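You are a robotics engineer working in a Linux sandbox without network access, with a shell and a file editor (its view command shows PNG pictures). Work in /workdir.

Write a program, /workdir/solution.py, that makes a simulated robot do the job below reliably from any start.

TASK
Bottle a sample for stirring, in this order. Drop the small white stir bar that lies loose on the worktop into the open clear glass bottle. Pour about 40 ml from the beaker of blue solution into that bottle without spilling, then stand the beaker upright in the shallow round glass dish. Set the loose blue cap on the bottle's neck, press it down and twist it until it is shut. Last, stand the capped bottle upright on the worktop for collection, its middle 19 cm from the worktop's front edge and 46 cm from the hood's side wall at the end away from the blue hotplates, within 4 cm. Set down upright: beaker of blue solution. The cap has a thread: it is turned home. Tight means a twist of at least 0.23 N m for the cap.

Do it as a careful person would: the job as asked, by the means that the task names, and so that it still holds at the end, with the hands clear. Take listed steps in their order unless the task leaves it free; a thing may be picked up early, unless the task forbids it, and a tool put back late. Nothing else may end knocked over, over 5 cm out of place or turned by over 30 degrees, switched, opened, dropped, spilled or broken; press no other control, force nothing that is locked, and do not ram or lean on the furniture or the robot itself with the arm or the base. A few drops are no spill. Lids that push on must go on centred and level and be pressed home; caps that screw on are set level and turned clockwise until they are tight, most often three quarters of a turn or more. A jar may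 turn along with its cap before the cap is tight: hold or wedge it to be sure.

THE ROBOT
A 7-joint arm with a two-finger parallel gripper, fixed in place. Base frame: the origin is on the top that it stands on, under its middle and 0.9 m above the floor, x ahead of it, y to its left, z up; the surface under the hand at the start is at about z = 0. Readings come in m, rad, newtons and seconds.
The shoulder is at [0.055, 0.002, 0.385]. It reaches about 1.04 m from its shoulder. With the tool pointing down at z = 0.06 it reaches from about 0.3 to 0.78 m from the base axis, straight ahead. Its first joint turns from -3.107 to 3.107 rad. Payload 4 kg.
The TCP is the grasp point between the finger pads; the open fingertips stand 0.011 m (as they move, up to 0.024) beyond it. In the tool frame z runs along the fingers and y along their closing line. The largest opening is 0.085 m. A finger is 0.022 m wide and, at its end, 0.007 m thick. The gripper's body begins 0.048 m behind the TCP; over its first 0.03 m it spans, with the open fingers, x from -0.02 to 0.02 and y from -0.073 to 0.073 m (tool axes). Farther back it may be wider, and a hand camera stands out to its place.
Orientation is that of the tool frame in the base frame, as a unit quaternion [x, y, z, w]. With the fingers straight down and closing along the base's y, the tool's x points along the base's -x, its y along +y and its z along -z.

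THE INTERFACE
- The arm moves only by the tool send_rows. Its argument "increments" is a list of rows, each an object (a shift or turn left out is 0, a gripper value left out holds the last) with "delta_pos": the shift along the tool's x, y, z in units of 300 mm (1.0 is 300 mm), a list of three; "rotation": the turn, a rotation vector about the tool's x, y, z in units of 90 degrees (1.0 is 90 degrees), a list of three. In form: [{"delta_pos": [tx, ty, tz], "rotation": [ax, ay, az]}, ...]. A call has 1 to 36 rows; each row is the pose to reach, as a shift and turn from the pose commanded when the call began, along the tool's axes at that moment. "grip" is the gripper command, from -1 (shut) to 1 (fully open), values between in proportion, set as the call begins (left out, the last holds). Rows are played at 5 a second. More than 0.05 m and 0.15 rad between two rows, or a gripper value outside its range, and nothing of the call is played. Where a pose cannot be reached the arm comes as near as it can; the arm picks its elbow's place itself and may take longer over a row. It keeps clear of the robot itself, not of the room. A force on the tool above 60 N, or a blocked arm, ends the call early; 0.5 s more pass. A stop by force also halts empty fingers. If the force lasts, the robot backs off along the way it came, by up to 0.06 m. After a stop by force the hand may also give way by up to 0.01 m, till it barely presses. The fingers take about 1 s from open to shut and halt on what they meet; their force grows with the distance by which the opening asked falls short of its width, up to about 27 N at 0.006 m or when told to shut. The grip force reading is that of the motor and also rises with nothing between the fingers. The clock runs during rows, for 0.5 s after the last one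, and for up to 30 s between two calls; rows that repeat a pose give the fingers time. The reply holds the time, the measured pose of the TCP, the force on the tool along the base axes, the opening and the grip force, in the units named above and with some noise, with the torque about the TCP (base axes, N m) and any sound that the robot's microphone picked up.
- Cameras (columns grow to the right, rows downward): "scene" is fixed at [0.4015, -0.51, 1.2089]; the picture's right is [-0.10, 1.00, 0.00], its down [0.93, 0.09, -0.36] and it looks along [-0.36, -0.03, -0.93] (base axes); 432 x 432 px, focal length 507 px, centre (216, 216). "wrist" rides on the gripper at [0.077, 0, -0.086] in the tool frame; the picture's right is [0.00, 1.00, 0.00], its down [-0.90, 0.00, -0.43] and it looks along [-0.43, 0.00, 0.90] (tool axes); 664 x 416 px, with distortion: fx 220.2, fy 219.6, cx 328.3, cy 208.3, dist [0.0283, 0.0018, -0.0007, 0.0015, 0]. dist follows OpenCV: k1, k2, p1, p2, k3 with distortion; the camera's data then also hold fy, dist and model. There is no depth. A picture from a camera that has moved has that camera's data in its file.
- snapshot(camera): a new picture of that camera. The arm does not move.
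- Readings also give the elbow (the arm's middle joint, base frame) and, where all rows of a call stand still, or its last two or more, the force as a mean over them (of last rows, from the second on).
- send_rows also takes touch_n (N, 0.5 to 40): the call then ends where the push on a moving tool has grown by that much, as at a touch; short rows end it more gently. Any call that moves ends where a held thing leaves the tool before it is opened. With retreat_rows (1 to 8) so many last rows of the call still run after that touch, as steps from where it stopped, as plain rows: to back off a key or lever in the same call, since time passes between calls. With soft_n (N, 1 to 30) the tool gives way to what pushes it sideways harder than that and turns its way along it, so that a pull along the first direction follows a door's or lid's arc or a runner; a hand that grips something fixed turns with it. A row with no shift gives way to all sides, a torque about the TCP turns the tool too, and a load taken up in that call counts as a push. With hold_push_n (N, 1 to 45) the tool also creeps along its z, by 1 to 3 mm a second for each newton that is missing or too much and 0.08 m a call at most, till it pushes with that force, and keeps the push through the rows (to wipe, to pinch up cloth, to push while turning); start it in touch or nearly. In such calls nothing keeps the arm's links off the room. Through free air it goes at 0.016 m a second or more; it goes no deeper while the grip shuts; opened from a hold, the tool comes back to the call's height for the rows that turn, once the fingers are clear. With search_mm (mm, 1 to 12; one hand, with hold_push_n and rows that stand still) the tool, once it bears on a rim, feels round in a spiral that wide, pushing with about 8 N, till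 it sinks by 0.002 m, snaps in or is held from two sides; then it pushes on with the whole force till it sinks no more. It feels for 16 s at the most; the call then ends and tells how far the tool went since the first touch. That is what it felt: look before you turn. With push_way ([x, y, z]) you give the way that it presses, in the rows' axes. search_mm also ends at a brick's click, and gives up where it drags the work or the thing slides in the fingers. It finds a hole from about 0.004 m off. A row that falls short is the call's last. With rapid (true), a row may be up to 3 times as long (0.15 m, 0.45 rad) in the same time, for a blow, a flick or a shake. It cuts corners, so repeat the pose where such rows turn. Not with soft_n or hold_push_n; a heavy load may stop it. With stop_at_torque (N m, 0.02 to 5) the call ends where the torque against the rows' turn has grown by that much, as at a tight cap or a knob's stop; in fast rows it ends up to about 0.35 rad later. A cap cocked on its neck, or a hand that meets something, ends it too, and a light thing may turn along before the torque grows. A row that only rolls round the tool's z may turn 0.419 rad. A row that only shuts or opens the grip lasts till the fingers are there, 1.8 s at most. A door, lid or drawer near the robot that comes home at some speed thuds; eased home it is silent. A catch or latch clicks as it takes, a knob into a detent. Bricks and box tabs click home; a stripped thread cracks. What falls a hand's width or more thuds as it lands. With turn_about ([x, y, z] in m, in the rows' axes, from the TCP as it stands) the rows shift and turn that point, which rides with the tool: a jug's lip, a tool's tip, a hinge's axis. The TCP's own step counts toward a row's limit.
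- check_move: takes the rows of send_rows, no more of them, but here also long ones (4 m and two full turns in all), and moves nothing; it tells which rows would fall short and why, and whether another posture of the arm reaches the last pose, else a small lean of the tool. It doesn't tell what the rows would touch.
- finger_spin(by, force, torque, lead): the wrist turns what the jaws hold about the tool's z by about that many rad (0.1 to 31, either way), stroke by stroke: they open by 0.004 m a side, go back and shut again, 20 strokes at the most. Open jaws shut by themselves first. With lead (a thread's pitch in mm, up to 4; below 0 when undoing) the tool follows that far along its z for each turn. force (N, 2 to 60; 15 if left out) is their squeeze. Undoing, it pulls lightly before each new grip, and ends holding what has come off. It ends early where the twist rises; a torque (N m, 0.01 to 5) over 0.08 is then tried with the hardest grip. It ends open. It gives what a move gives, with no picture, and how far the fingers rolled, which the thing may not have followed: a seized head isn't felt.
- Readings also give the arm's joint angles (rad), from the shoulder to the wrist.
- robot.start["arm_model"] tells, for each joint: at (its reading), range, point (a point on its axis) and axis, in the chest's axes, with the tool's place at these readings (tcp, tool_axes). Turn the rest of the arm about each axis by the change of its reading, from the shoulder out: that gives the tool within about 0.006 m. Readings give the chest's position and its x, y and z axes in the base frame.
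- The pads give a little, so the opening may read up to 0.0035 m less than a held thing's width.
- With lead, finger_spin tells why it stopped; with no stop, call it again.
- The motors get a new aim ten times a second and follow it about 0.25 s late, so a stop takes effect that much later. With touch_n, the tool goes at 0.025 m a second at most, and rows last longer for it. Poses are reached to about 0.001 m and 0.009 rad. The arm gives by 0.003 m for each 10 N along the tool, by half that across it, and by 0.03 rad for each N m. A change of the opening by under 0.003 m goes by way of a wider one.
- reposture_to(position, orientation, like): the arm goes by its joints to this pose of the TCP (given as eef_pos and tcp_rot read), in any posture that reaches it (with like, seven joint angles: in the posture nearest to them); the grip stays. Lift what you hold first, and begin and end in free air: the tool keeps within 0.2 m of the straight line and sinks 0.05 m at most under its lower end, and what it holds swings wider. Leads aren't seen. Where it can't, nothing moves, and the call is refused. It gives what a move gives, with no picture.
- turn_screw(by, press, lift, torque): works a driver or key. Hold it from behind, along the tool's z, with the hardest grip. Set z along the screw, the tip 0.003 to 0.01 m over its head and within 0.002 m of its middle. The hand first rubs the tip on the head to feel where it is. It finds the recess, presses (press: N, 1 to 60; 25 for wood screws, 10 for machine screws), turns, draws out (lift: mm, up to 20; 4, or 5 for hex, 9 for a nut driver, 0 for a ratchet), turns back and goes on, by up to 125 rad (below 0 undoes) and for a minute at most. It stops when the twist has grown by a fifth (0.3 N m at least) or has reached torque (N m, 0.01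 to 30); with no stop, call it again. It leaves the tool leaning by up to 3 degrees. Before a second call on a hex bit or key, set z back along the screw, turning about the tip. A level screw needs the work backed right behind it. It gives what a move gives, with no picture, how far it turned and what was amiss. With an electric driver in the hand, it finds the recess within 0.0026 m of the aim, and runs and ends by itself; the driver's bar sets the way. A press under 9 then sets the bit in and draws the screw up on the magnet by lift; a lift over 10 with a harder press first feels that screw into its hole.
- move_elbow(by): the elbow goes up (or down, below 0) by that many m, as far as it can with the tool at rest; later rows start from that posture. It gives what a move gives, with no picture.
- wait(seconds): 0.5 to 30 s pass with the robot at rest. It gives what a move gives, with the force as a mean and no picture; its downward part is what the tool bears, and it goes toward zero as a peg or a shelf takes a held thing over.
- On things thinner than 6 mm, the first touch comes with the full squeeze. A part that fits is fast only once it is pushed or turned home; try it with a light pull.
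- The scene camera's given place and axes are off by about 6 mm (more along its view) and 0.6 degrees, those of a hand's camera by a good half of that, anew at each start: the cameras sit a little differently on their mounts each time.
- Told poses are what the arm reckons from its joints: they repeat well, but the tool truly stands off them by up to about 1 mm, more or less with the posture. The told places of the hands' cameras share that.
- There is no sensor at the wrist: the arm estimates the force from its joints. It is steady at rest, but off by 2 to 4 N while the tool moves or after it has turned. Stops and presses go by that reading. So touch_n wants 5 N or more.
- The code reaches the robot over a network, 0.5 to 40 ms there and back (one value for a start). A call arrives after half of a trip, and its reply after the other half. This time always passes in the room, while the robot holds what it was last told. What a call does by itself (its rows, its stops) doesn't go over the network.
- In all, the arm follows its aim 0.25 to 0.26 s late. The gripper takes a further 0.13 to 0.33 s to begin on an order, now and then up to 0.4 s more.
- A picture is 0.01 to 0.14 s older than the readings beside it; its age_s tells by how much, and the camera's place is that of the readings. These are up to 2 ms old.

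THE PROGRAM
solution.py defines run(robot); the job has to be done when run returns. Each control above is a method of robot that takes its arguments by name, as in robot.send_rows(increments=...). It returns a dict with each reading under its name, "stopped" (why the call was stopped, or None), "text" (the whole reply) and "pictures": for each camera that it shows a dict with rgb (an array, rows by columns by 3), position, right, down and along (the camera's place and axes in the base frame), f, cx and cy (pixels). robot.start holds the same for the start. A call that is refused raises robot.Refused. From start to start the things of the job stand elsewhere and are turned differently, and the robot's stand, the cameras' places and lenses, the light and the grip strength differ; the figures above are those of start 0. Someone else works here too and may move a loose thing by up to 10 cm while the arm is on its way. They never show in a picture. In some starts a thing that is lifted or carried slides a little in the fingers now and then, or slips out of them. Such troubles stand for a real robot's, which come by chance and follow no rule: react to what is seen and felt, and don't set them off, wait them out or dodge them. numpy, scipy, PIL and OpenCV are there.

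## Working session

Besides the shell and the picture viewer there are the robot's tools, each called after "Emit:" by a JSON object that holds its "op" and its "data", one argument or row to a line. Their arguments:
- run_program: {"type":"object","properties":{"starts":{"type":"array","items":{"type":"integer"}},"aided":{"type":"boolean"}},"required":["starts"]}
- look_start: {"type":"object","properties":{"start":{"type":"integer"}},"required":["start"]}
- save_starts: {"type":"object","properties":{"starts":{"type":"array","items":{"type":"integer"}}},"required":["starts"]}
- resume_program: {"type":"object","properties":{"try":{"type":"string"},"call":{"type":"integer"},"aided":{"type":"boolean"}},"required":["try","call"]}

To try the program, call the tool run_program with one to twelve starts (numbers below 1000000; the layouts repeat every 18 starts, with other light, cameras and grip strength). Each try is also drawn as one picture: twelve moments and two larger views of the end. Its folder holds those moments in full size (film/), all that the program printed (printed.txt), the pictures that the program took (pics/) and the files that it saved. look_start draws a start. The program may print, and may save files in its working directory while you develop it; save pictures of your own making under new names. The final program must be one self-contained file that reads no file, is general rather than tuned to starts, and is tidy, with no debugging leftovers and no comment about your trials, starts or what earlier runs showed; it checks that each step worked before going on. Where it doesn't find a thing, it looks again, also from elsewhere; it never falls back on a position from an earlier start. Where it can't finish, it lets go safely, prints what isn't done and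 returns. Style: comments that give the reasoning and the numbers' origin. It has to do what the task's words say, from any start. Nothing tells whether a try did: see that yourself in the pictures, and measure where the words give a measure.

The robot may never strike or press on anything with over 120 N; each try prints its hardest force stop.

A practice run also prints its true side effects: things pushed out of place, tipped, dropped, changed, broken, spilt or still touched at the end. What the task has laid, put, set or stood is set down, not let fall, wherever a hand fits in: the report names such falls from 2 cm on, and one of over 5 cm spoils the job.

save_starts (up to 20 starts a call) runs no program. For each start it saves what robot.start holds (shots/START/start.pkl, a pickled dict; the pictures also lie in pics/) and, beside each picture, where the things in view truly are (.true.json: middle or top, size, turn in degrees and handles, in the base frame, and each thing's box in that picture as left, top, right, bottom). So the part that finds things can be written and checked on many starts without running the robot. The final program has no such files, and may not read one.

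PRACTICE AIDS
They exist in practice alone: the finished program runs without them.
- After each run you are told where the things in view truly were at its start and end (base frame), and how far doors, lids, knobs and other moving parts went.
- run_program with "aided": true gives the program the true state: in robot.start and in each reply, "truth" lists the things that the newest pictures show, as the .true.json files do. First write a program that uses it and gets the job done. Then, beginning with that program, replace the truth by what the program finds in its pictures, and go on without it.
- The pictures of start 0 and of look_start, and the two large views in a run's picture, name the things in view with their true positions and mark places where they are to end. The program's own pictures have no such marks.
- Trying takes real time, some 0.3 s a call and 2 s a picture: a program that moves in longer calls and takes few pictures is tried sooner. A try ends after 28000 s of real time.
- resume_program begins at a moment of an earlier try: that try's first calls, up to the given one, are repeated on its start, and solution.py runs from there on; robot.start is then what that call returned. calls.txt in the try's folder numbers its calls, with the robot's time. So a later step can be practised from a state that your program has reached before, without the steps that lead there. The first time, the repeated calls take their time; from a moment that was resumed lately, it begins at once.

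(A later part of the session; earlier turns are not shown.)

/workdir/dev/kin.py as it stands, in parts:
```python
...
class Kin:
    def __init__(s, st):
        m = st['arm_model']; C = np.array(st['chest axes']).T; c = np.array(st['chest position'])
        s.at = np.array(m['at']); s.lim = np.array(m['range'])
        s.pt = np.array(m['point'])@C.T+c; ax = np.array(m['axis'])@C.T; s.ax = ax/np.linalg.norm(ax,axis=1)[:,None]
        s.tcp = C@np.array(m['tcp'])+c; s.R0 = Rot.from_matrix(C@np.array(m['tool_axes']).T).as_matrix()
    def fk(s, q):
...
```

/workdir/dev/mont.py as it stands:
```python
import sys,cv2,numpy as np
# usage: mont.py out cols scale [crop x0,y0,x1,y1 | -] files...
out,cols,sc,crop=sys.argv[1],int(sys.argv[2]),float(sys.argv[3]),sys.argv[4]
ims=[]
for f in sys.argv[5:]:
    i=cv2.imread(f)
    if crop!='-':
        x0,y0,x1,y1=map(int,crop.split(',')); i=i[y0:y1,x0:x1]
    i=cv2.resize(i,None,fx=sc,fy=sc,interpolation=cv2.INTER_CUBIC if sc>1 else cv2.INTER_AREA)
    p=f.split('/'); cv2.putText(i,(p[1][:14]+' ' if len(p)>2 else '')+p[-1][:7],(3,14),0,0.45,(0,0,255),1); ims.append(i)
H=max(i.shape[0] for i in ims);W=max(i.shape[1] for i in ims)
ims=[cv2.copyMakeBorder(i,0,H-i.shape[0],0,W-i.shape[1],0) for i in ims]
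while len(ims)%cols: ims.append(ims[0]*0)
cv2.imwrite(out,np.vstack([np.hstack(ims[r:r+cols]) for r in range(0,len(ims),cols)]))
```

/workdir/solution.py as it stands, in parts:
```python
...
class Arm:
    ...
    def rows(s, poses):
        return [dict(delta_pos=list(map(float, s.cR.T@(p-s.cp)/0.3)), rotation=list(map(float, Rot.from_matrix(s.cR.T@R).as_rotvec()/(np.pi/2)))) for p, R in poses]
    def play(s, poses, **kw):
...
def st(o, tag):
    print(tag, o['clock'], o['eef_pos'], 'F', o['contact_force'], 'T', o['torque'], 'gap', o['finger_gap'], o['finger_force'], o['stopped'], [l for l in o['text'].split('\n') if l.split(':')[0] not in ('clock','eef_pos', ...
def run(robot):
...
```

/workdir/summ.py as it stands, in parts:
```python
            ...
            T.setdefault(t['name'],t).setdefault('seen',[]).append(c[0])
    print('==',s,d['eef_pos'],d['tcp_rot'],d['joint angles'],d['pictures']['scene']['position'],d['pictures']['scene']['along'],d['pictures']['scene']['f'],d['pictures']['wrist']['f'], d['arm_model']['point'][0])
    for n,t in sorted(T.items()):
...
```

View /workdir/view/a.png

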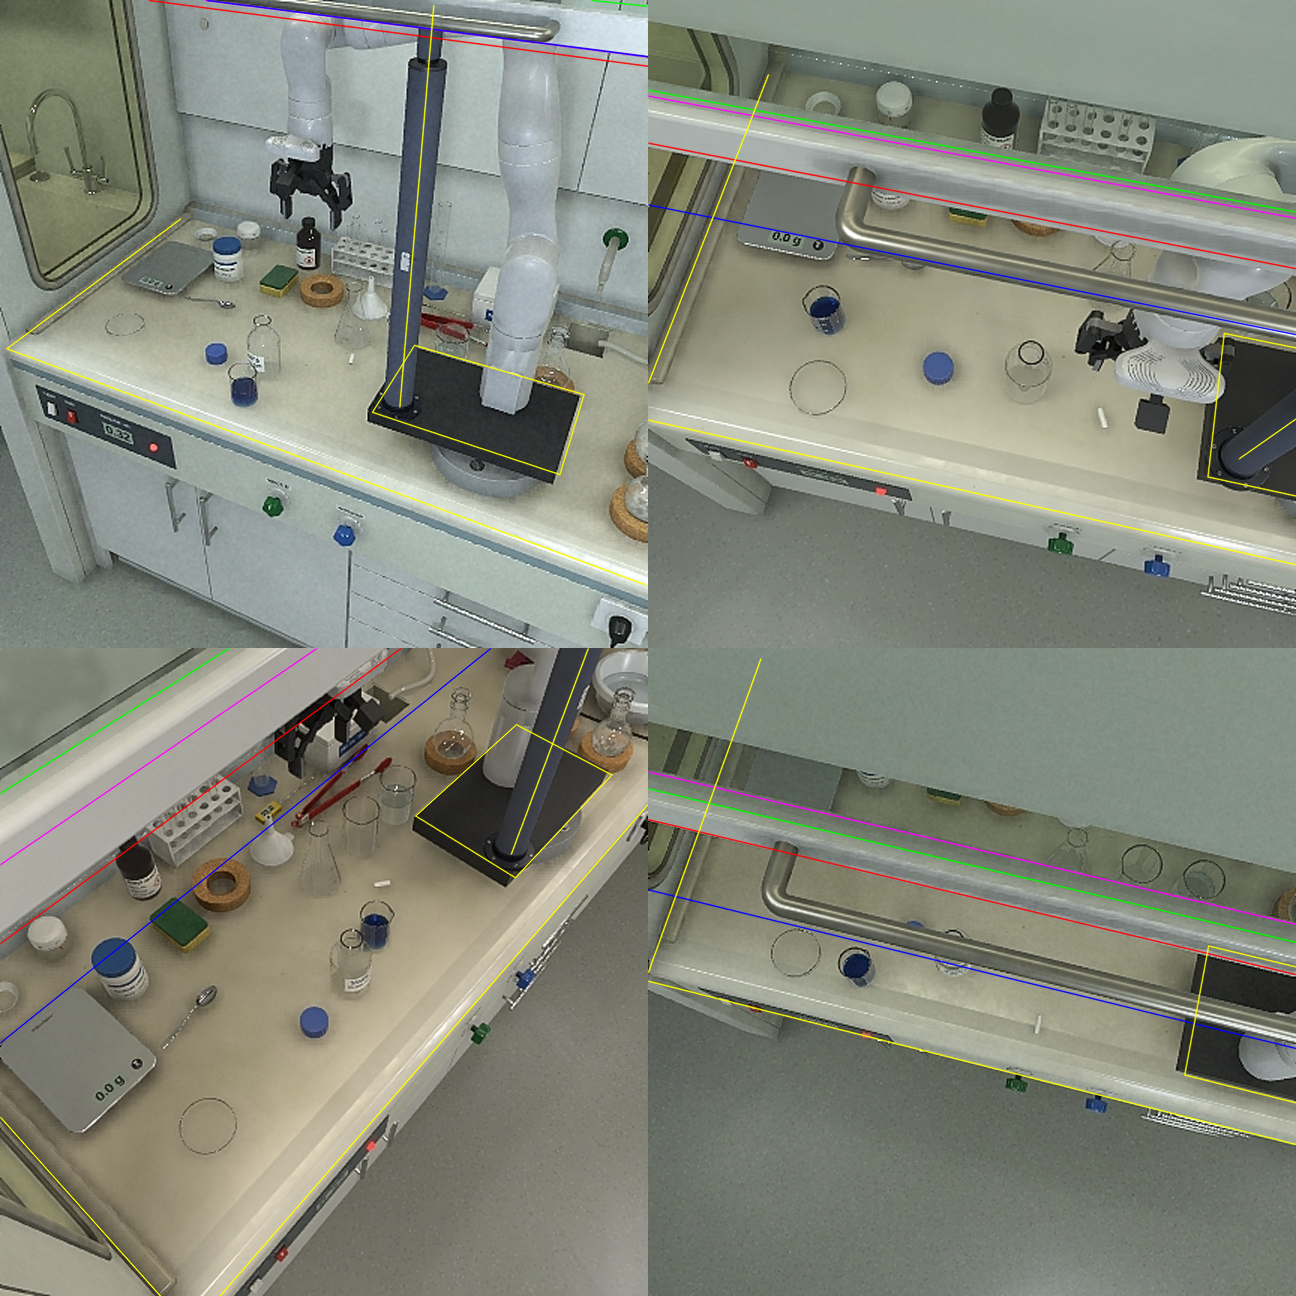

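```bash
cd /workdir; mkdir -p src; cat > src/p0_head.py <<'E'
import cv2
import numpy as np
from scipy import ndimage, optimize, sparse
from scipy.spatial import cKDTree
from scipy.spatial.transform import Rotation

UP = np.array([0.0, 0.0, 1.0])
rad = np.radians


class GiveUp(Exception):
    """A step cannot be finished; the text says which."""


def heading(azimuth):
    return np.array([np.cos(azimuth), np.sin(azimuth), 0.0])


def wrap(angle):
    return (angle + np.pi) % (2 * np.pi) - np.pi


def turn(vector):
    return Rotation.from_rotvec(vector).as_matrix()


def at(xy, z):
    return np.array([xy[0], xy[1], z])


def tool_axes(azimuth, lean=0.0):
    """Tool frame with a level closing line: the camera's side faces the azimuth,
    and the fingers, from pointing straight down, swing that way by lean."""
    h = heading(azimuth)
    z = np.sin(lean) * h - np.cos(lean) * UP
    x = np.cos(lean) * h + np.sin(lean) * UP
    return np.column_stack([x, np.cross(z, x), z])


def line(start, end, step=0.03, swing=0.12):
    """Rows from one pose (left out) straight to another; a pose is (position, axes)."""
    (p0, r0), (p1, r1) = start, end
    rot = Rotation.from_matrix(r0.T @ r1).as_rotvec()
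    n = int(max(1, np.ceil(np.linalg.norm(p1 - p0) / step), np.ceil(np.linalg.norm(rot) / swing)))
    return [(p0 + (p1 - p0) * k / n, r0 @ turn(rot * k / n)) for k in range(1, n + 1)]


def polyline(poses, step=0.03, swing=0.12):
    return [row for a, b in zip(poses, poses[1:]) for row in line(a, b, step, swing)]

E
cat > src/p1_kin.py <<'E'

# ---------------------------------------------------------------- the arm and its room

class Kinematics:
    """The arm model of robot.start in the hood frame, for many postures at once."""

    def __init__(self, start, frame):
        model = start['arm_model']
        chest = frame @ np.array(start['chest axes']).T
        origin = frame @ np.array(start['chest position'])
        self.zero = np.array(model['at'])
        self.limits = np.array(model['range'])
        self.points = np.array(model['point']) @ chest.T + origin
        axes = np.array(model['axis']) @ chest.T
        self.axes = axes / np.linalg.norm(axes, axis=1, keepdims=True)
        self.cross = [np.cross(np.eye(3), a) for a in self.axes]
        self.tcp = chest @ np.array(model['tcp']) + origin
        self.tool = Rotation.from_matrix(chest @ np.array(model['tool_axes']).T).as_matrix()
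        self.frame = frame

    def forward(self, q):
        """TCP, tool axes, joint points and joint axes for each row of q."""
        r = np.tile(np.eye(3), (len(q), 1, 1))
        t = np.zeros((len(q), 3))
        points, axes = [], []
        for i, k in enumerate(self.cross):
            points.append(r @ self.points[i] + t)
            axes.append(r @ self.axes[i])
            a = (q[:, i] - self.zero[i])[:, None, None]
            r = r @ (np.eye(3) + np.sin(a) * k + (1 - np.cos(a)) * (k @ k))
            t = points[-1] - r @ self.points[i]
        return r @ self.tcp + t, r @ self.tool, np.stack(points, 1), np.stack(axes, 1)

    def step(self, q, pose, rounds=2):
        """The least joint motion to a pose, which is how send_rows picks its elbow.
        Returns the postures and how far each missed before the last round."""
        for _ in range(rounds):
            p, r, points, axes = self.forward(q)
            jac = np.concatenate([np.cross(axes, p[:, None] - points), axes], 2)
            error = np.c_[pose[0] - p, Rotation.from_matrix(pose[1] @ r.transpose(0, 2, 1)).as_rotvec()]
            gram = jac.transpose(0, 2, 1) @ jac + 1e-5 * np.eye(6)
            q = q + np.clip((jac @ np.linalg.solve(gram, error[:, :, None]))[:, :, 0], -0.5, 0.5)
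        return q, np.linalg.norm(error[:, :3], axis=1)

    def postures(self, pose):
        """Postures that reach a pose, with the elbow swung round the line from shoulder to wrist."""
        _, _, straight, _ = self.forward(np.zeros((1, 7)))
        base = straight[0] @ self.frame
        shoulder = np.array([base[0, 0], base[0, 1], base[1, 2]])
        upper, fore = base[3, 2] - base[1, 2], base[5, 2] - base[3, 2]
        r = self.frame.T @ pose[1]
        way = self.frame.T @ pose[0] - r[:, 2] * np.linalg.norm(self.tcp - self.points[5]) - shoulder
        d = np.linalg.norm(way)
        if not upper - fore + 0.05 < d < upper + fore - 0.001:
            return np.zeros((0, 7))
        n = way / d
        side = np.cross(UP, n) / np.linalg.norm(np.cross(UP, n))
        along = (upper ** 2 - fore ** 2 + d * d) / (2 * d)
        seeds = []
        for swivel in rad(np.arange(-90, 91, 10)):
            out = np.cos(swivel) * np.cross(n, side) + np.sin(swivel) * side
            elbow = along * n + np.sqrt(upper ** 2 - along ** 2) * out
            q1, q2 = np.arctan2(elbow[1], elbow[0]), np.arccos(elbow[2] / upper)
            f = Rotation.from_euler('ZY', [q1, q2]).inv().apply((way - elbow) / fore)
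            q3, q4 = np.arctan2(-f[1], f[0]), np.arccos(np.clip(f[2], -1, 1))
            m = (turn(UP * q1) @ Rotation.from_euler('YZY', [q2, -q3, q4]).as_matrix()).T @ r @ turn(UP * np.pi)
            q5, q6 = -np.arctan2(m[1, 2], m[0, 2]), np.arccos(np.clip(m[2, 2], -1, 1))
            q7 = -np.arctan2(m[2, 1], -m[2, 0])
            seeds.append([q1, q2, q3, q4, q5, q6, q7])
            seeds.append([q1, q2, q3, q4, wrap(q5 + np.pi), -q6, wrap(q7 + np.pi)])
        q, miss = self.step(np.array(seeds), pose, 5)
        return q[(miss < 1e-3) & (self.slack(q) > 0)]

    def slack(self, q):
        """Angle left to the nearest joint limit. A nearly straight elbow moves
        sluggishly, so its last 0.15 rad count as used up."""
        return np.minimum(np.minimum(q - self.limits[:, 0], self.limits[:, 1] - q).min(1), q[:, 3] - 0.15)


def finger_tip(gap):
    """How far the tips stand beyond the TCP: the fingers swing on links of 57.5 mm,
    from 11 mm when open to 24 mm when shut."""
    return 0.011 + np.sqrt(0.0575 ** 2 - (gap / 2 - 0.0055) ** 2) - 0.044


def hand_points(gap):
    """Points on the outline of fingers, linkage, body, cameras and wrist (tool frame)."""
    tip, half = finger_tip(gap), gap / 2
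    knuckle = 0.062 + 0.011 * gap / 0.085
    outline = [(tip, half + 0.007, 0.011), (tip - 0.02, half + 0.009, 0.011),
               (tip - 0.048, half + 0.031, 0.014), (-0.07, knuckle, 0.02), (-0.092, knuckle, 0.02)]
    points = []
    for a, b in zip(outline, outline[1:]):
        for z, y, x in np.linspace(a, b, 4):
            points += [(i * x, j * y, z) for i in (-1, 0, 1) for j in (-1, 1)]
    points += [(i * 0.011, j * half, tip) for i in (-1, 0, 1) for j in (-1, 1)]
    points += [(i * 0.02, y, -0.05) for i in (-1, 0, 1) for y in np.linspace(-0.04, 0.04, 5)]
    ring = np.linspace(0, 2 * np.pi, 16, endpoint=False)
    for z in np.arange(-0.08, -0.32, -0.02):
        r = 0.04 if z > -0.135 else 0.048
        points += [(r * np.cos(a), r * np.sin(a), z) for a in ring]
    points += [(x, y, z) for x in (0.06, 0.08, 0.098) for y in (-0.02, 0, 0.02) for z in (-0.075, -0.095, -0.115)]
    points += [(x, y, z) for x in (0.05, 0.078) for y in (-0.048, -0.024, 0, 0.024, 0.048) for z in (-0.135, -0.17)]
    return np.array(points)


def box_distance(p, low, high):
    return np.linalg.norm(np.maximum(np.maximum(np.array(low) - p, p - np.array(high)), 0), axis=-1)


class Room:
    """What the arm must keep off: the hood, the robot's own stand and the things on the worktop."""

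    def __init__(self, frame):
        self.frame = frame
        self.front = -0.175
        self.wall = 1.07
        self.things = {}
        self.clutter = None

    def furniture(self, p):
        base = p @ self.frame
        plate = box_distance(base, (-0.105, -0.14, 0), (0.125, 0.222, 0.112))
        post = np.hypot(base[..., 0] + 0.065, base[..., 1] - 0.17) - 0.03
        rail = box_distance(p, (self.front + 0.035, -9, 0.775), (self.front + 0.085, 9, 9))
        handle = np.hypot(p[..., 0] - self.front + 0.01, p[..., 2] - 0.805) - 0.014
        return np.min([plate, post, rail, handle, self.wall - p[..., 1], self.front + 0.68 - p[..., 0]], 0)

    def loose(self, p, skip=()):
        d = np.full(p.shape[:-1], 0.1)
        for name, cylinders in self.things.items():
            if name not in skip:
                for xy, radius, top in cylinders:
                    out, over = np.linalg.norm(p[..., :2] - xy, axis=-1) - radius, p[..., 2] - top
                    d = np.minimum(d, np.hypot(np.maximum(out, 0), np.maximum(over, 0))
                                   + np.minimum(np.maximum(out, over), 0))
        if self.clutter is not None:
            d = np.minimum(d, self.clutter.query(p, distance_upper_bound=0.1)[0])
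        return d

    def hand(self, poses, gap, skip=()):
        """Least distance of the hand from everything but the worktop and the things in skip."""
        outline = hand_points(gap)
        p = np.array([outline @ r.T + position for position, r in poses])
        body = p[:, outline[:, 2] < -0.03]
        return min(self.furniture(p).min(), self.loose(p, skip).min(), body[..., 2].min())

    def links(self, joints):
        """Least distance of upper arm, forearm and wrist from the room, for each posture."""
        parts = [(1, 3, np.linspace(0.25, 1, 6), 0.052), (3, 3, [0], 0.066),
                 (3, 5, np.linspace(0, 1, 6), 0.05), (5, 6, np.linspace(0, 1, 4), 0.048)]
        p = np.stack([joints[:, a] + s * (joints[:, b] - joints[:, a]) for a, b, ss, _ in parts for s in ss], 1)
        radius = np.array([r for _, _, ss, r in parts for _ in ss])
        # Behind the front strip stand things up to 0.26 m high.
        over = np.where(p[..., 0] > self.front + 0.45, p[..., 2] - 0.26, p[..., 2] - 0.15)
        over = np.where(p[..., 0] < self.front + 0.05, p[..., 2], over)
        return (np.minimum(self.furniture(p), over) - radius).min(1)


class Arm:
    """The robot's controls in the hood frame, with every move checked against the room first."""

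    def __init__(self, robot, frame, room):
        self.robot, self.frame, self.room = robot, frame, room
        self.kin = Kinematics(robot.start, frame)
        self.heard = ''
        self.read(robot.start)
        self.aim = self.pose

    def read(self, reply):
        self.reply = reply
        self.pose = (self.frame @ np.array(reply['eef_pos']),
                     self.frame @ Rotation.from_quat(reply['tcp_rot']).as_matrix())
        self.q = np.array(reply['joint angles'])
        self.gap = reply['finger_gap']
        self.force = self.frame @ np.array(reply.get('mean force', reply['contact_force']))
        self.heard += reply['text']
        return reply

    def rate(self, q, rows):
        """Least margin (m) of each starting posture along the rows, and the postures at the end.
        Joint limits count too, 0.1 rad as 1 cm."""
        margin = np.full(len(q), 0.06)
        for pose in rows:
            q, miss = self.kin.step(q, pose)
            margin = np.min([margin, self.room.links(self.kin.forward(q)[2]), self.kin.slack(q) / 10,
                             np.where(miss < 0.012, 1, -miss)], 0)
        return margin, q

    def play(self, rows, **options):
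        """Sends rows; returns why the call was stopped, or None."""
        for i in range(0, len(rows), 36):
            part = rows[i:i + 36]
            p0, r0 = self.aim
            increments = [{'delta_pos': (r0.T @ (p - p0) / 0.3).tolist(),
                           'rotation': (Rotation.from_matrix(r0.T @ r).as_rotvec() / (np.pi / 2)).tolist()}
                          for p, r in part]
            stopped = self.read(self.robot.send_rows(increments=increments, **options))['stopped']
            self.aim = self.pose if stopped or 'hold_push_n' in options else part[-1]
            if stopped:
                return stopped
        return None

    def go(self, position, axes=None, step=0.03, swing=0.12, **options):
        target = (np.array(position, float), self.aim[1] if axes is None else axes)
        return self.play(line(self.aim, target, step, swing) + [target], **options)

    def grip(self, gap):
        self.play([self.aim], grip=float(np.clip(2 * gap / 0.085 - 1, -1, 1)))

    def joint_way(self, q0, q1):
        """Margin of the straight way in joint space, along which reposture_to goes."""
        n = int(np.abs(q1 - q0).max() / 0.06) + 3
        p, r, joints, _ = self.kin.forward(np.linspace(q0, q1, n))
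        chord = np.linspace(p[0], p[-1], 30)
        stray = np.linalg.norm(p[:, None] - chord, axis=2).min(1).max()
        if stray > 0.18 or p[:, 2].min() < min(p[0, 2], p[-1, 2]) - 0.04:
            return -1.0
        links = self.room.links(joints)
        # A posture that is tight already may be left, as long as it gets no tighter.
        if links.min() >= links[0] - 0.001:
            links = np.maximum(links, 0.02)
        return min(links.min(), self.room.hand(list(zip(p, r)), self.gap) - 0.02)

    def reposture(self, pose, q):
        self.read(self.robot.reposture_to(position=(self.frame.T @ pose[0]).tolist(),
                                          orientation=Rotation.from_matrix(self.frame.T @ pose[1]).as_quat().tolist(),
                                          like=q.tolist()))
        self.aim = self.pose if self.reply['stopped'] else pose

E
cat > dev/dbg.py <<'E'

import os, sys, pickle, time
def find(o, name):
    for t in o.get('truth', []):
        if t['name'] == name: return t
SKIP=('clock','eef_pos','tcp_rot','contact_force','torque','finger_gap','finger_force','elbow','chest position','chest axes',"joints allow a turn about the tool's z of",'joint angles')
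def st(a, tag):
    o=a.reply
    print(tag, o['clock'], np.round(a.pose[0],4), 'F', o['contact_force'], 'T', o['torque'], 'gap', o['finger_gap'], o['finger_force'], 'q', np.round(a.q,2), [l for l in o['text'].split('\n') if l.split(':')[0] not in SKIP])
def setup(robot):
    s = np.sign(robot.start['eef_pos'][1]); F = np.diag([s, s, 1.0])
    room = Room(F); return Arm(robot, F, room), room, F
def best_posture(a, pose, rows):
    q = a.kin.postures(pose); m, _ = a.rate(q, [pose]+rows)
    w = np.array([a.joint_way(a.q, x) for x in q])
    sc = np.minimum(np.minimum(m, w+0.01), 0.035) - 0.002*np.abs(q-a.q).sum(1)
    i = np.argmax(sc); print('posture', np.round(q[i],2), m[i], w[i], m.max()); return q[i]
E
cat > dev/e2.py <<'E'
def run(robot):
    a, room, F = setup(robot)
    T = lambda n: F@np.array(find(robot.start, n)['centre'])
    B, M, D = T('beaker of blue solution'), T('sample bottle'), T('glass dish')
    room.things = {'bottle': [(M[:2], 0.035, 0.136)]}
    az = rad(70); al = rad(45)
    R = tool_axes(az, al); h = heading(az)
    g = at(B, 0.045)
    lip = R.T@(h*0.028+[0,0,0.076-0.045])
    def pose(d):
        Rt = tool_axes(az, al-rad(d))
        L = at(M, 0.136+np.interp(d, [0, 40, 50, 70], [0.09, 0.025, 0.018, 0.012])) - h*0.005
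        return L-Rt@lip, Rt
    hov = (g+[0,0,0.2], R); pre = (g-R[:,2]*0.04+[0,0,0.04], R)
    RD = tool_axes(rad(90), al)
    rows = polyline([hov, pre, (g,R), (g+UP*0.15,R), pose(0), pose(40), pose(70), pose(40), pose(0), (at(D,0.2),RD), (at(D,0.04),RD)])
    a.reposture(hov, best_posture(a, hov, rows)); st(a, 'hover')
    a.go(*pre); robot.snapshot(camera='wrist')
    a.go(g, R, step=0.01); st(a, 'at'); robot.snapshot(camera='wrist')
    a.grip(0); st(a,'grip'); robot.snapshot(camera='wrist')
    a.go(g+[0,0,0.15], step=0.015); st(a,'lift'); o = robot.snapshot(camera='wrist'); print(find(o, 'beaker of blue solution'))
    a.go(*pose(0), step=0.015); st(a,'over'); robot.snapshot(camera='wrist')
    a.play([pose(d) for d in np.arange(2, 41, 2)]); st(a,'40'); o = robot.snapshot(camera='wrist'); print(find(o, 'beaker of blue solution'))
    for d0 in range(40, 68, 4):
        a.play([pose(d) for d in np.arange(d0+0.5, d0+4.1, 0.5)]); st(a, d0+4); o = robot.snapshot(camera='wrist'); print(find(o, 'beaker of blue solution'))
    a.read(robot.wait(seconds=2)); st(a,'wait'); robot.snapshot(camera='wrist'); robot.snapshot(camera='scene')
    a.play([pose(d) for d in np.arange(66, -1, -3)]); st(a,'back'); o = robot.snapshot(camera='wrist'); print(o['truth'][:4])
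    a.go(at(D,0.2), RD, step=0.015); st(a,'dish')
    a.go(at(D,0.06), RD, step=0.015); st(a,'dish'); robot.snapshot(camera='wrist')
    a.go(at(D,0.035), RD, step=0.002, touch_n=6); st(a,'down'); robot.snapshot(camera='wrist')
    a.grip(0.085); st(a,'open')
    a.go(a.aim[0]-RD[:,2]*0.05+[0,0,0.05], step=0.015); robot.snapshot(camera='wrist')
    a.go([0, 0.65, 0.25])
    a.go([M[0], M[1]-0.05, 0.2], tool_axes(rad(90), 0.45)); robot.snapshot(camera='wrist')
E
cat src/p0_head.py src/p1_kin.py dev/dbg.py dev/e2.py > solution.py
python3 - <<'E'
import sys,pickle,time; sys.path.insert(0,'/workdir')
from solution import *
class R: pass
for s in (0,1,5,11,14,15):
    r=R(); r.start=pickle.load(open(f'/workdir/shots/{s}/start.pkl','rb'))
    a,room,F=setup(r); t=time.time()
    pose=(np.array([0,0.5,0.3]),tool_axes(rad(90),0.4))
    q=a.kin.postures(pose); print(s,len(q),room.links(a.kin.forward(a.q[None])[2]),time.time()-t); best_posture(a,pose,[]); print(time.time()-t)
E
```

```text
0 37 [0.00414954] 0.017246723175048828
posture [-2.07  0.38 -0.44  1.9   0.24  0.51 -0.07] 0.04174032389470621 0.02 0.06
0.193284273147583
1 37 [0.11511342] 0.012893438339233398
posture [ 1.39  0.38 -0.44  1.9   0.47  0.55 -0.56] 0.06 0.060574733843147835 0.06
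0.20645761489868164
5 37 [0.00087158] 0.01328277587890625
posture [-0.82  0.73  1.46  1.94 -1.17  1.04  1.17] 0.04500543516083698 0.02 0.06
0.16771626472473145
11 37 [0.0142845] 0.01314401626586914
posture [-0.82  0.73  1.46  1.94 -1.17  1.04  1.17] 0.04486167404933339 0.02 0.06
0.15272784233093262
14 37 [-0.02179738] 0.012465476989746094
posture [ 1.15  0.46 -0.79  1.89  0.74  0.64 -0.8 ] 0.06 0.018658718046350126 0.06
0.10799574851989746
15 37 [0.00020927] 0.007822275161743164
posture [-0.82  0.73  1.46  1.94 -1.17  1.04  1.17] 0.04488640374620992 0.02 0.06
0.10405087471008301
```

Emit:
{"op": "run_program", "data": {
  "starts": [0],
  "aided": true
}}

```text
start 0: the program crashed; ended at 20 s after 14 calls; force stops 0; side effects: beaker blue is still touched; beaker blue does not stay where it was left; picture: runs/004_start0/film.png
truly, at the start (base frame, m): long stir bar middle [-0.096, -0.405, 0.005], turned -52.0 degrees; sample bottle middle [0.001, -0.498, 0.068], turned 71.0 degrees; beaker of blue solution middle [-0.103, -0.641, 0.038], turned -70.0 degrees; glass dish middle [0.051, -0.802, 0.007], turned -54.0 degrees; hood worktop front top [-0.015, -0.41, 0.0], turned 90.0 degrees; conical flask middle [-0.21, -0.38, 0.073], turned 90.0 degrees; lab beaker middle [-0.21, -0.26, 0.048], turned 130.0 degrees
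truly, at the end (base frame, m): long stir bar middle [-0.096, -0.405, 0.005], turned -52.0 degrees; sample bottle middle [0.001, -0.498, 0.068], turned 71.0 degrees; beaker of blue solution middle [0.013, -0.463, 0.177], turned -68.0 degrees; glass dish middle [0.051, -0.802, 0.007], turned -54.0 degrees; cap middle [-0.01, -0.62, 0.013], turned 90.0 degrees; conical flask middle [-0.21, -0.38, 0.073], turned 90.0 degrees; lab beaker middle [-0.21, -0.26, 0.048], turned 130.0 degrees; teaspoon middle [-0.18, -0.75, 0.007], turned 95.0 degrees; small funnel middle [-0.33, -0.38, 0.048], turned 90.0 degrees; water valve middle [0.193, -0.37, -0.148], turned to 0.0 degrees (shut 0.0, open 180.0); cork ring middle [-0.335, -0.52, 0.015], turned 90.0 degrees; beaker of water middle [-0.21, -0.15, 0.048], turned 90.0 degrees; sponge middle [-0.325, -0.635, 0.016]
truly, parts that move: digital scale tare button slides from 0 (shut) to 2 (open) mm: -0 at the start, -0 to -0 on the way, -0 at the end; water valve turns from 0 (shut) to 180 (open) degrees: 0 at the start, 0 to 0 on the way, 0 at the end
posture [-1.59  0.67  0.28  1.86  0.27 -0.15 -0.47] -0.057589516180221165 0.0030719987904175017 -0.05758186359082888
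hover 5.7 [0.103  0.6407 0.2453] F [0.7, 3.0, -2.0] T [-0.64, 0.11, 0.49] gap 0.0851 0.0 q [-1.58  0.67  0.29  1.86  0.33 -0.15 -0.53] []
at 9.8 [0.1031 0.6408 0.0451] F [1.6, 3.1, -0.9] T [-0.54, 0.11, 0.62] gap 0.0851 0.1 q [-1.55  1.14  0.33  1.83  0.11 -0.56 -0.46] []
grip 11.9 [0.1031 0.6407 0.0451] F [1.7, 3.0, -1.4] T [-0.49, 0.11, 0.58] gap 0.0549 26.1 q [-1.55  1.14  0.34  1.83  0.11 -0.56 -0.46] ['mean force: [1.63, 3.03, -1.28]']
lift 14.9 [0.1027 0.6405 0.1951] F [2.4, 3.5, -5.8] T [-0.89, 0.43, 0.35] gap 0.0549 26.8 q [-1.57  0.78  0.3   1.88  0.21 -0.28 -0.45] []
{'name': 'beaker of blue solution', 'centre': [-0.103, -0.641, 0.188], 'size': [0.059, 0.057, 0.076], 'yaw': -71.0, 'tilt': 0, 'foot_top_z': [0.15, 0.226]}
over 18.5 [-0.0127  0.467   0.1956] F [0.6, 2.3, -3.9] T [-0.74, 0.04, 0.5] gap 0.0549 26.7 q [-1.12  0.65  0.48  2.48 -0.12 -0.65 -0.39] []
40 20.3 [-0.0119  0.4634  0.1841] F [-1.7, 4.3, -2.7] T [-0.76, -0.04, 0.6] gap 0.0542 25.4 q [-1.19  0.59  0.44  2.37 -0.04 -0.35 -0.38] ['the upper arm leant on something, up to 81 N', 'hardest press of base, trunk or arm so far: 78 N', 'stops so far: 1', 'stopped in row 7: the arm was blocked (upper arm on something outside); the commanded pose is now the measured one']
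{'name': 'beaker of blue solution', 'centre': [0.013, -0.463, 0.177], 'size': [0.059, 0.057, 0.076], 'yaw': -68.0, 'tilt': 5, 'foot_top_z': [0.136, 0.218]}
Traceback (most recent call last):
  File "solution.py", line 322, in run
    a.play([pose(d) for d in np.arange(d0+0.5, d0+4.1, 0.5)]); st(a, d0+4); o = robot.snapshot(camera='wrist'); print(find(o, 'beaker of blue solution'))
    ~~~~~~^^^^^^^^^^^^^^^^^^^^^^^^^^^^^^^^^^^^^^^^^^^^^^^^^^^
  File "solution.py", line 248, in play
    stopped = self.read(self.robot.send_rows(increments=increments, **options))['stopped']
                        ~~~~~~~~~~~~~~~~~~~~^^^^^^^^^^^^^^^^^^^^^^^^^^^^^^^^^^
Refused: row 1 steps farther than a row can; nothing moved
```

```bash
cd /workdir; python3 - <<'E'
s=open('src/p1_kin.py').read()
a=s.index("        parts = [(1, 3"); b=s.index("class Arm:")
s=s[:a]+'''        parts = [(1, 3, np.linspace(0.25, 1, 6), 0.052), (3, 3, [0], 0.066), (3, 5, np.linspace(0, 1, 6), 0.05)]
        p = np.stack([joints[:, a] + s * (joints[:, b] - joints[:, a]) for a, b, ss, _ in parts for s in ss], 1)
        radius = np.array([r for _, _, ss, r in parts for _ in ss])
        # Glassware is up to 0.15 m high near the front and 0.26 m at the back.
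        over = p[..., 2] - np.where(p[..., 0] > self.front + 0.55, 0.26, 0.15)
        return (np.minimum(self.furniture(p), over) - radius).min(1)


'''+s[b:]
open('src/p1_kin.py','w').write(s)
s=open('dev/dbg.py').read()
s=s.replace("return q[i]","assert m[i]>0.01 and w[i]>0; return q[i]")
open('dev/dbg.py','w').write(s)
s=open('dev/e2.py').read()
s=s.replace("az = rad(70)","az = rad(125)")
open('dev/e2.py','w').write(s)
E
cat src/p0_head.py src/p1_kin.py dev/dbg.py dev/e2.py > solution.py
cat > dev/azscan.py <<'E'
import sys,pickle,time; sys.path.insert(0,'/workdir')
from solution import *
class R: pass
for s in (0,1):
    r=R(); r.start=pickle.load(open(f'/workdir/shots/{s}/start.pkl','rb'))
    a,room,F=setup(r)
    for M in ([0,0.49],[0.02,0.55]):
      for al in (35,45):
        out=[]
        for az in range(-90,271,20):
            h=heading(rad(az)); lip=tool_axes(rad(az),rad(al)).T@(h*0.028+UP*0.03)
            def pose(d):
                Rt=tool_axes(rad(az),rad(al-d)); return at(M,np.interp(d,[0,40,70],[0.22,0.16,0.15]))-Rt@lip,Rt
            rows=[pose(d) for d in range(0,75,5)]
            q=a.kin.postures(rows[0])
            out.append('%d:%d'%(az,a.rate(q,rows)[0].max()*1000) if len(q) else '%d:--'%az)
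        print(s,M,al,' '.join(out))
E
python3 dev/azscan.py
```

```text
0 [0, 0.49] 35 -90:11 -70:24 -50:41 -30:55 -10:60 10:57 30:55 50:35 70:21 90:19 110:29 130:44 150:60 170:50 190:54 210:43 230:24 250:4 270:11
0 [0, 0.49] 45 -90:-- -70:-- -50:21 -30:46 -10:60 10:60 30:52 50:26 70:8 90:5 110:18 130:39 150:49 170:48 190:54 210:29 230:-3 250:-- 270:--
0 [0.02, 0.55] 35 -90:-- -70:-- -50:20 -30:54 -10:60 10:60 30:48 50:27 70:15 90:19 110:19 130:50 150:60 170:60 190:58 210:26 230:-- 250:-- 270:--
0 [0.02, 0.55] 45 -90:-- -70:-- -50:-- -30:38 -10:60 10:60 30:58 50:42 70:26 90:25 110:38 130:50 150:58 170:60 190:45 210:-- 230:-- 250:-- 270:--
1 [0, 0.49] 35 -90:2 -70:14 -50:21 -30:24 -10:36 10:40 30:50 50:48 70:29 90:19 110:21 130:31 150:43 170:41 190:54 210:56 230:35 250:18 270:2
1 [0, 0.49] 45 -90:-- -70:-- -50:-14 -30:8 -10:18 10:23 30:34 50:43 70:10 90:5 110:8 130:25 150:30 170:40 190:58 210:51 230:20 250:-- 270:--
1 [0.02, 0.55] 35 -90:-- -70:-- -50:-- -30:20 -10:33 10:45 30:55 50:39 70:25 90:13 110:21 130:26 150:39 170:47 190:57 210:43 230:13 250:-- 270:--
1 [0.02, 0.55] 45 -90:-- -70:-- -50:-- -30:-2 -10:18 10:28 30:42 50:47 70:33 90:22 110:27 130:38 150:36 170:51 190:60 210:29 230:-- 250:-- 270:--
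```

Emit:
{"op": "run_program", "data": {
  "starts": [0],
  "aided": true
}}

```text
start 0: the program ran to its end; ended at 69 s after 43 calls; force stops 0; side effects: none; picture: runs/005_start0/film.png
truly, at the start (base frame, m): long stir bar middle [-0.096, -0.405, 0.005], turned -52.0 degrees; sample bottle middle [0.001, -0.498, 0.068], turned 71.0 degrees; beaker of blue solution middle [-0.103, -0.641, 0.038], turned -70.0 degrees; glass dish middle [0.051, -0.802, 0.007], turned -54.0 degrees; hood worktop front top [-0.015, -0.41, 0.0], turned 90.0 degrees; conical flask middle [-0.21, -0.38, 0.073], turned 90.0 degrees; lab beaker middle [-0.21, -0.26, 0.048], turned 130.0 degrees
truly, at the end (base frame, m): long stir bar middle [-0.096, -0.405, 0.005], turned -52.0 degrees; sample bottle middle [0.001, -0.498, 0.068], turned 71.0 degrees; beaker of blue solution middle [0.052, -0.802, 0.042], turned -105.0 degrees; glass dish middle [0.051, -0.802, 0.007], turned -54.0 degrees; hood worktop front top [-0.015, -0.41, 0.0], turned 90.0 degrees; cap middle [-0.01, -0.62, 0.013], turned 90.0 degrees; conical flask middle [-0.21, -0.38, 0.073], turned 90.0 degrees; lab beaker middle [-0.21, -0.26, 0.048], turned 130.0 degrees; small funnel middle [-0.33, -0.38, 0.048], turned 90.0 degrees; teaspoon middle [-0.18, -0.75, 0.007], turned 95.0 degrees; cork ring middle [-0.335, -0.52, 0.015], turned 90.0 degrees; water valve middle [0.193, -0.37, -0.148], turned to 0.0 degrees (shut 0.0, open 180.0); sponge middle [-0.325, -0.635, 0.016]
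truly, parts that move: digital scale tare button slides from 0 (shut) to 2 (open) mm: -0 at the start, -0 to -0 on the way, -0 at the end; water valve turns from 0 (shut) to 180 (open) degrees: 0 at the start, 0 to 0 on the way, 0 at the end; hood fan switch turns from -11 (shut) to 11 (open) degrees: 11 at the start, 11 to 11 on the way, 11 at the end; hood light switch turns from -11 (shut) to 11 (open) degrees: 11 at the start, 11 to 11 on the way, 11 at the end
94] F [1.8, 3.4, -4.7] T [-0.18, 0.11, 0.71] gap 0.0536 27.2 q [-1.    1.23  1.38  1.58 -0.96  1.4   1.5 ] []
{'name': 'beaker of blue solution', 'centre': [-0.029, -0.455, 0.156], 'size': [0.059, 0.057, 0.076], 'yaw': -84.0, 'tilt': 60, 'foot_top_z': [0.106, 0.206]}
64 40.4 [0.0247 0.4608 0.1616] F [0.8, 3.6, -5.4] T [-0.11, 0.0, 0.74] gap 0.0536 26.7 q [-1.    1.26  1.4   1.5  -0.92  1.46  1.45] []
{'name': 'beaker of blue solution', 'centre': [-0.028, -0.455, 0.159], 'size': [0.059, 0.057, 0.076], 'yaw': -86.0, 'tilt': 64, 'foot_top_z': [0.11, 0.208]}
68 42.6 [0.0242 0.462  0.1628] F [0.1, 4.0, -4.9] T [-0.22, -0.07, 0.81] gap 0.0536 27.2 q [-1.    1.29  1.4   1.44 -0.88  1.5   1.4 ] []
{'name': 'beaker of blue solution', 'centre': [-0.028, -0.456, 0.16], 'size': [0.059, 0.057, 0.076], 'yaw': -91.0, 'tilt': 68, 'foot_top_z': [0.112, 0.208]}
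wait 45.2 [0.0242 0.4619 0.1628] F [0.2, 3.7, -4.6] T [-0.17, -0.06, 0.77] gap 0.0536 26.3 q [-1.    1.29  1.4   1.44 -0.88  1.5   1.4 ] ['mean force: [0.3, 3.74, -4.82]']
back 50.4 [0.0178 0.4707 0.1944] F [0.9, 4.1, -5.3] T [-0.9, -0.27, 0.27] gap 0.0536 27.1 q [-1.49  0.94  1.04  2.19 -1.72  1.48  2.62] []
[{'name': 'long stir bar', 'centre': [-0.096, -0.405, 0.005], 'size': [0.033, 0.01, 0.01], 'yaw': -52.0, 'tilt': 0, 'foot_top_z': [0.0, 0.01]}, {'name': 'sample bottle', 'centre': [0.001, -0.498, 0.068], 'size': [0.07, 0.07, 0.136], 'yaw': 71.0, 'tilt': 0, 'foot_top_z': [0.0, 0.136]}, {'name': 'beaker of blue solution', 'centre': [-0.018, -0.47, 0.187], 'size': [0.059, 0.057, 0.076], 'yaw': -70.0, 'tilt': 0, 'foot_top_z': [0.149, 0.225]}, {'name': 'glass dish', 'centre': [0.051, -0.802, 0.007], 'size': [0.088, 0.088, 0.014], 'yaw': -54.0, 'tilt': 0, 'foot_top_z': [0.0, 0.014]}]
dish 55.8 [-0.0511  0.8019  0.2001] F [1.7, 3.9, -3.8] T [-0.79, 0.1, 0.42] gap 0.0536 27.1 q [-1.13  1.14  0.96  1.35 -1.76  0.62  1.18] []
dish 58.6 [-0.0511  0.8023  0.06  ] F [0.9, 4.4, -4.0] T [-0.82, 0.09, 0.38] gap 0.0536 26.7 q [-1.16  1.4   0.9   1.3  -2.15  0.58  1.45] []
down 61.1 [-0.051   0.8024  0.049 ] F [0.4, -1.2, 0.6] T [0.28, -0.06, 0.12] gap 0.0536 26.8 q [-1.16  1.42  0.9   1.29 -2.18  0.58  1.46] ["stopped in row 10: the force on the tool changed by as much as was asked; the commanded pose now lies on the row's line, as far along as the tool got"]
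open 62.7 [-0.051   0.8024  0.049 ] F [0.5, -1.3, 0.2] T [0.21, -0.05, 0.19] gap 0.0851 0.1 q [-1.16  1.42  0.9   1.29 -2.18  0.58  1.46] ['mean force: [0.3, -1.44, 0.3]']
```

```bash
cd /workdir; ls runs/005_start0/pics | grep png | tr '\n' ' '; grep -n -i "sound\|heard" runs/005_start0/printed.txt | cut -c1-200;  python3 dev/mont.py view/a.png 4 1.15 180,60,480,330 $(ls runs/005_start0/pics/*_wrist.png | tail -n +3 | head -16)
```

```text
000_scene.png 000_wrist.png 004_wrist.png 006_wrist.png 009_wrist.png 011_wrist.png 014_wrist.png 016_wrist.png 019_wrist.png 021_wrist.png 023_wrist.png 026_wrist.png 028_wrist.png 030_wrist.png 033_wrist.png 035_wrist.png 036_scene.png 039_wrist.png 043_wrist.png 046_wrist.png 049_wrist.png 053_wrist.png 
```

View /workdir/view/a.png

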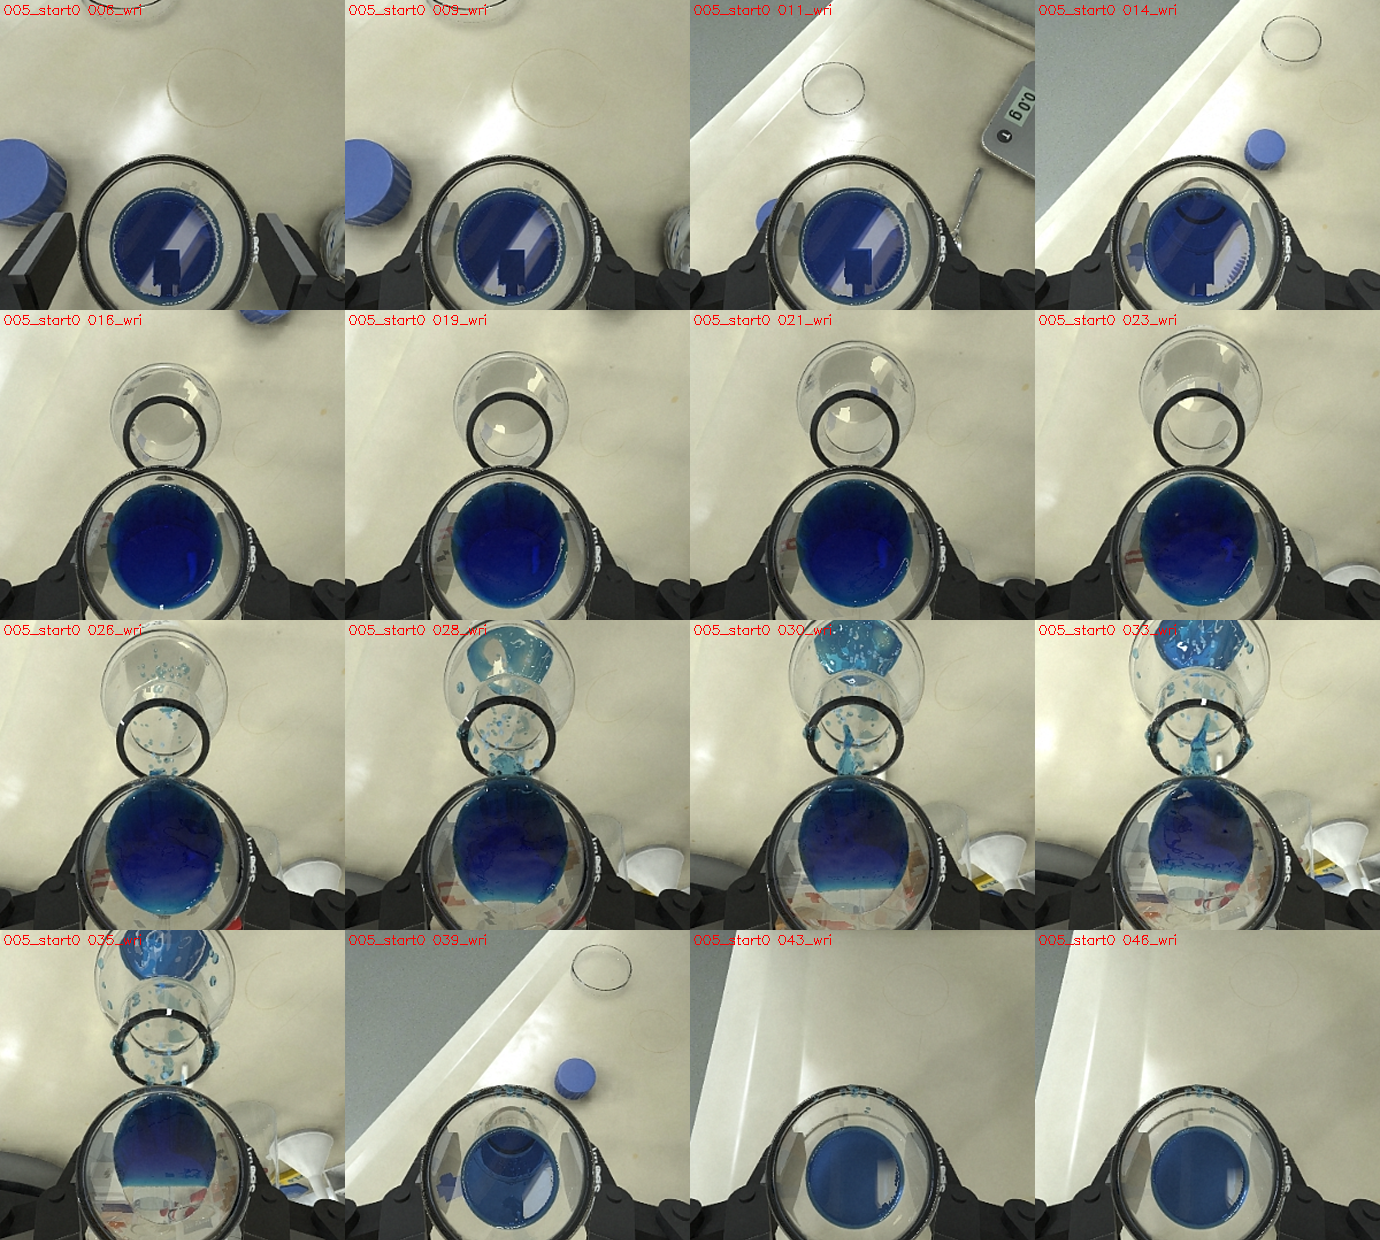

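```bash
cd /workdir; python3 - <<'E'
import cv2,numpy as np
d='runs/005_start0/pics/'
L=[('030',(260,40,400,230)),('033',(260,40,400,230)),('035',(260,40,400,230)),('053',(260,60,400,250))]
cv2.imwrite('view/a.png',np.hstack([cv2.resize(cv2.imread(d+n+'_wrist.png')[b[1]:b[3],b[0]:b[2]],None,fx=2.6,fy=2.6,interpolation=cv2.INTER_CUBIC) for n,b in L]))
E
```

```text
(no output)
```

View /workdir/view/a.png

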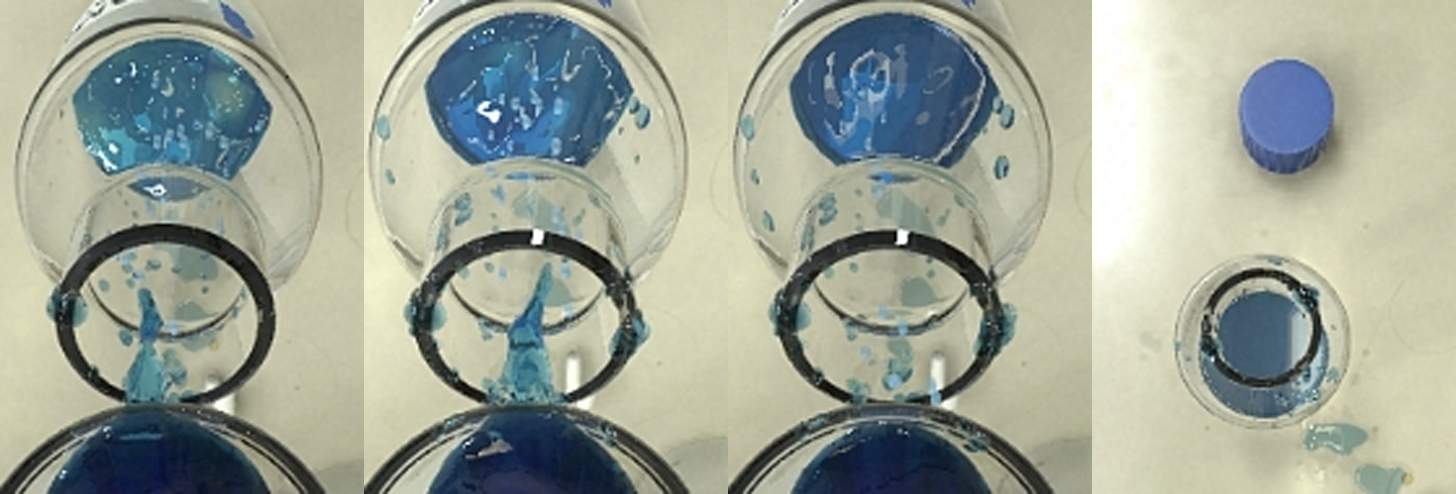

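```bash
cd /workdir; cat > dev/e3.py <<'E'
def snap(a, tag):
    o = a.robot.snapshot(camera='wrist'); pickle.dump((tag, o, a.reply), open('s_%s.pkl'%tag,'wb')); return o
def side(a, P, tag, az=rad(20), z=0.075):
    R = tool_axes(az, rad(72)); p = at(P, z)-heading(az)*0.075
    hov = (p+UP*0.2, R)
    a.reposture(hov, best_posture(a, hov, line(hov,(p,R)))); a.go(p, R); snap(a, tag); a.go(*hov)
def run(robot):
    a, room, F = setup(robot)
    T = lambda n: F@np.array(find(robot.start, n)['centre'])
    B, M, D = T('beaker of blue solution'), T('sample bottle'), T('glass dish')
    sp = wrap(rad(find(robot.start,'beaker of blue solution')['yaw']) + (np.pi if F[0,0]>0 else 0))
    room.things = {'bottle': [(M[:2], 0.035, 0.136)]}
    az = rad(140); al = rad(45)
    R0 = tool_axes(sp, al); R = tool_axes(az, al); h = heading(az)
    g = at(B, 0.045)
    lip = R.T@(h*0.031+[0,0,0.076-0.045])
    def pose(d):
        Rt = tool_axes(az, al-rad(d))
        L = at(M, 0.136+np.interp(d, [0, 40, 50, 70], [0.09, 0.022, 0.014, 0.008])) - h*0.003
        return L-Rt@lip, Rt
    hov = (g+[0,0,0.2], R0); pre = (g-R0[:,2]*0.04+[0,0,0.04], R0)
    RD = tool_axes(rad(100), al)
    rows = polyline([hov, pre, (g,R0), (g+UP*0.16,R0), pose(0), pose(40), pose(70), pose(40), pose(0), (at(D,0.2),RD), (at(D,0.04),RD)])
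    a.reposture(hov, best_posture(a, hov, rows)); st(a, 'hover')
    a.go(*pre); snap(a,'pre')
    a.go(g, R0, step=0.01); snap(a,'at')
    a.grip(0); st(a,'grip'); snap(a,'grip')
    a.go(g+[0,0,0.16], step=0.015); snap(a,'lift')
    a.go(*pose(0), step=0.015); snap(a,'over')
    a.play([pose(d) for d in np.arange(2, 41, 2)]); snap(a,'40')
    for d0 in range(40, 68, 4):
        a.play([pose(d) for d in np.arange(d0+0.5, d0+4.1, 0.5)]); snap(a,str(d0+4))
    a.read(robot.wait(seconds=2)); snap(a,'wait')
    a.play([pose(d) for d in np.arange(66, -1, -3)]); a.read(robot.wait(seconds=2)); snap(a,'back')
    a.go(at(D,0.2), RD, step=0.015)
    a.go(at(D,0.06), RD, step=0.015)
    a.go(at(D,0.035), RD, step=0.002, touch_n=6); snap(a,'down')
    a.grip(0.085)
    a.go(a.aim[0]-RD[:,2]*0.05+[0,0,0.05], step=0.015); snap(a,'left')
    a.go([0, 0.65, 0.25])
    a.go([M[0], M[1]-0.05, 0.2], tool_axes(rad(100), 0.45)); snap(a,'top')
    a.go([0, 0.55, 0.3])
    side(a, M, 'sideM', rad(10)); side(a, D, 'sideD', rad(30))
E
cat src/p0_head.py src/p1_kin.py dev/dbg.py dev/e3.py > solution.py
```

```text
(no output)
```

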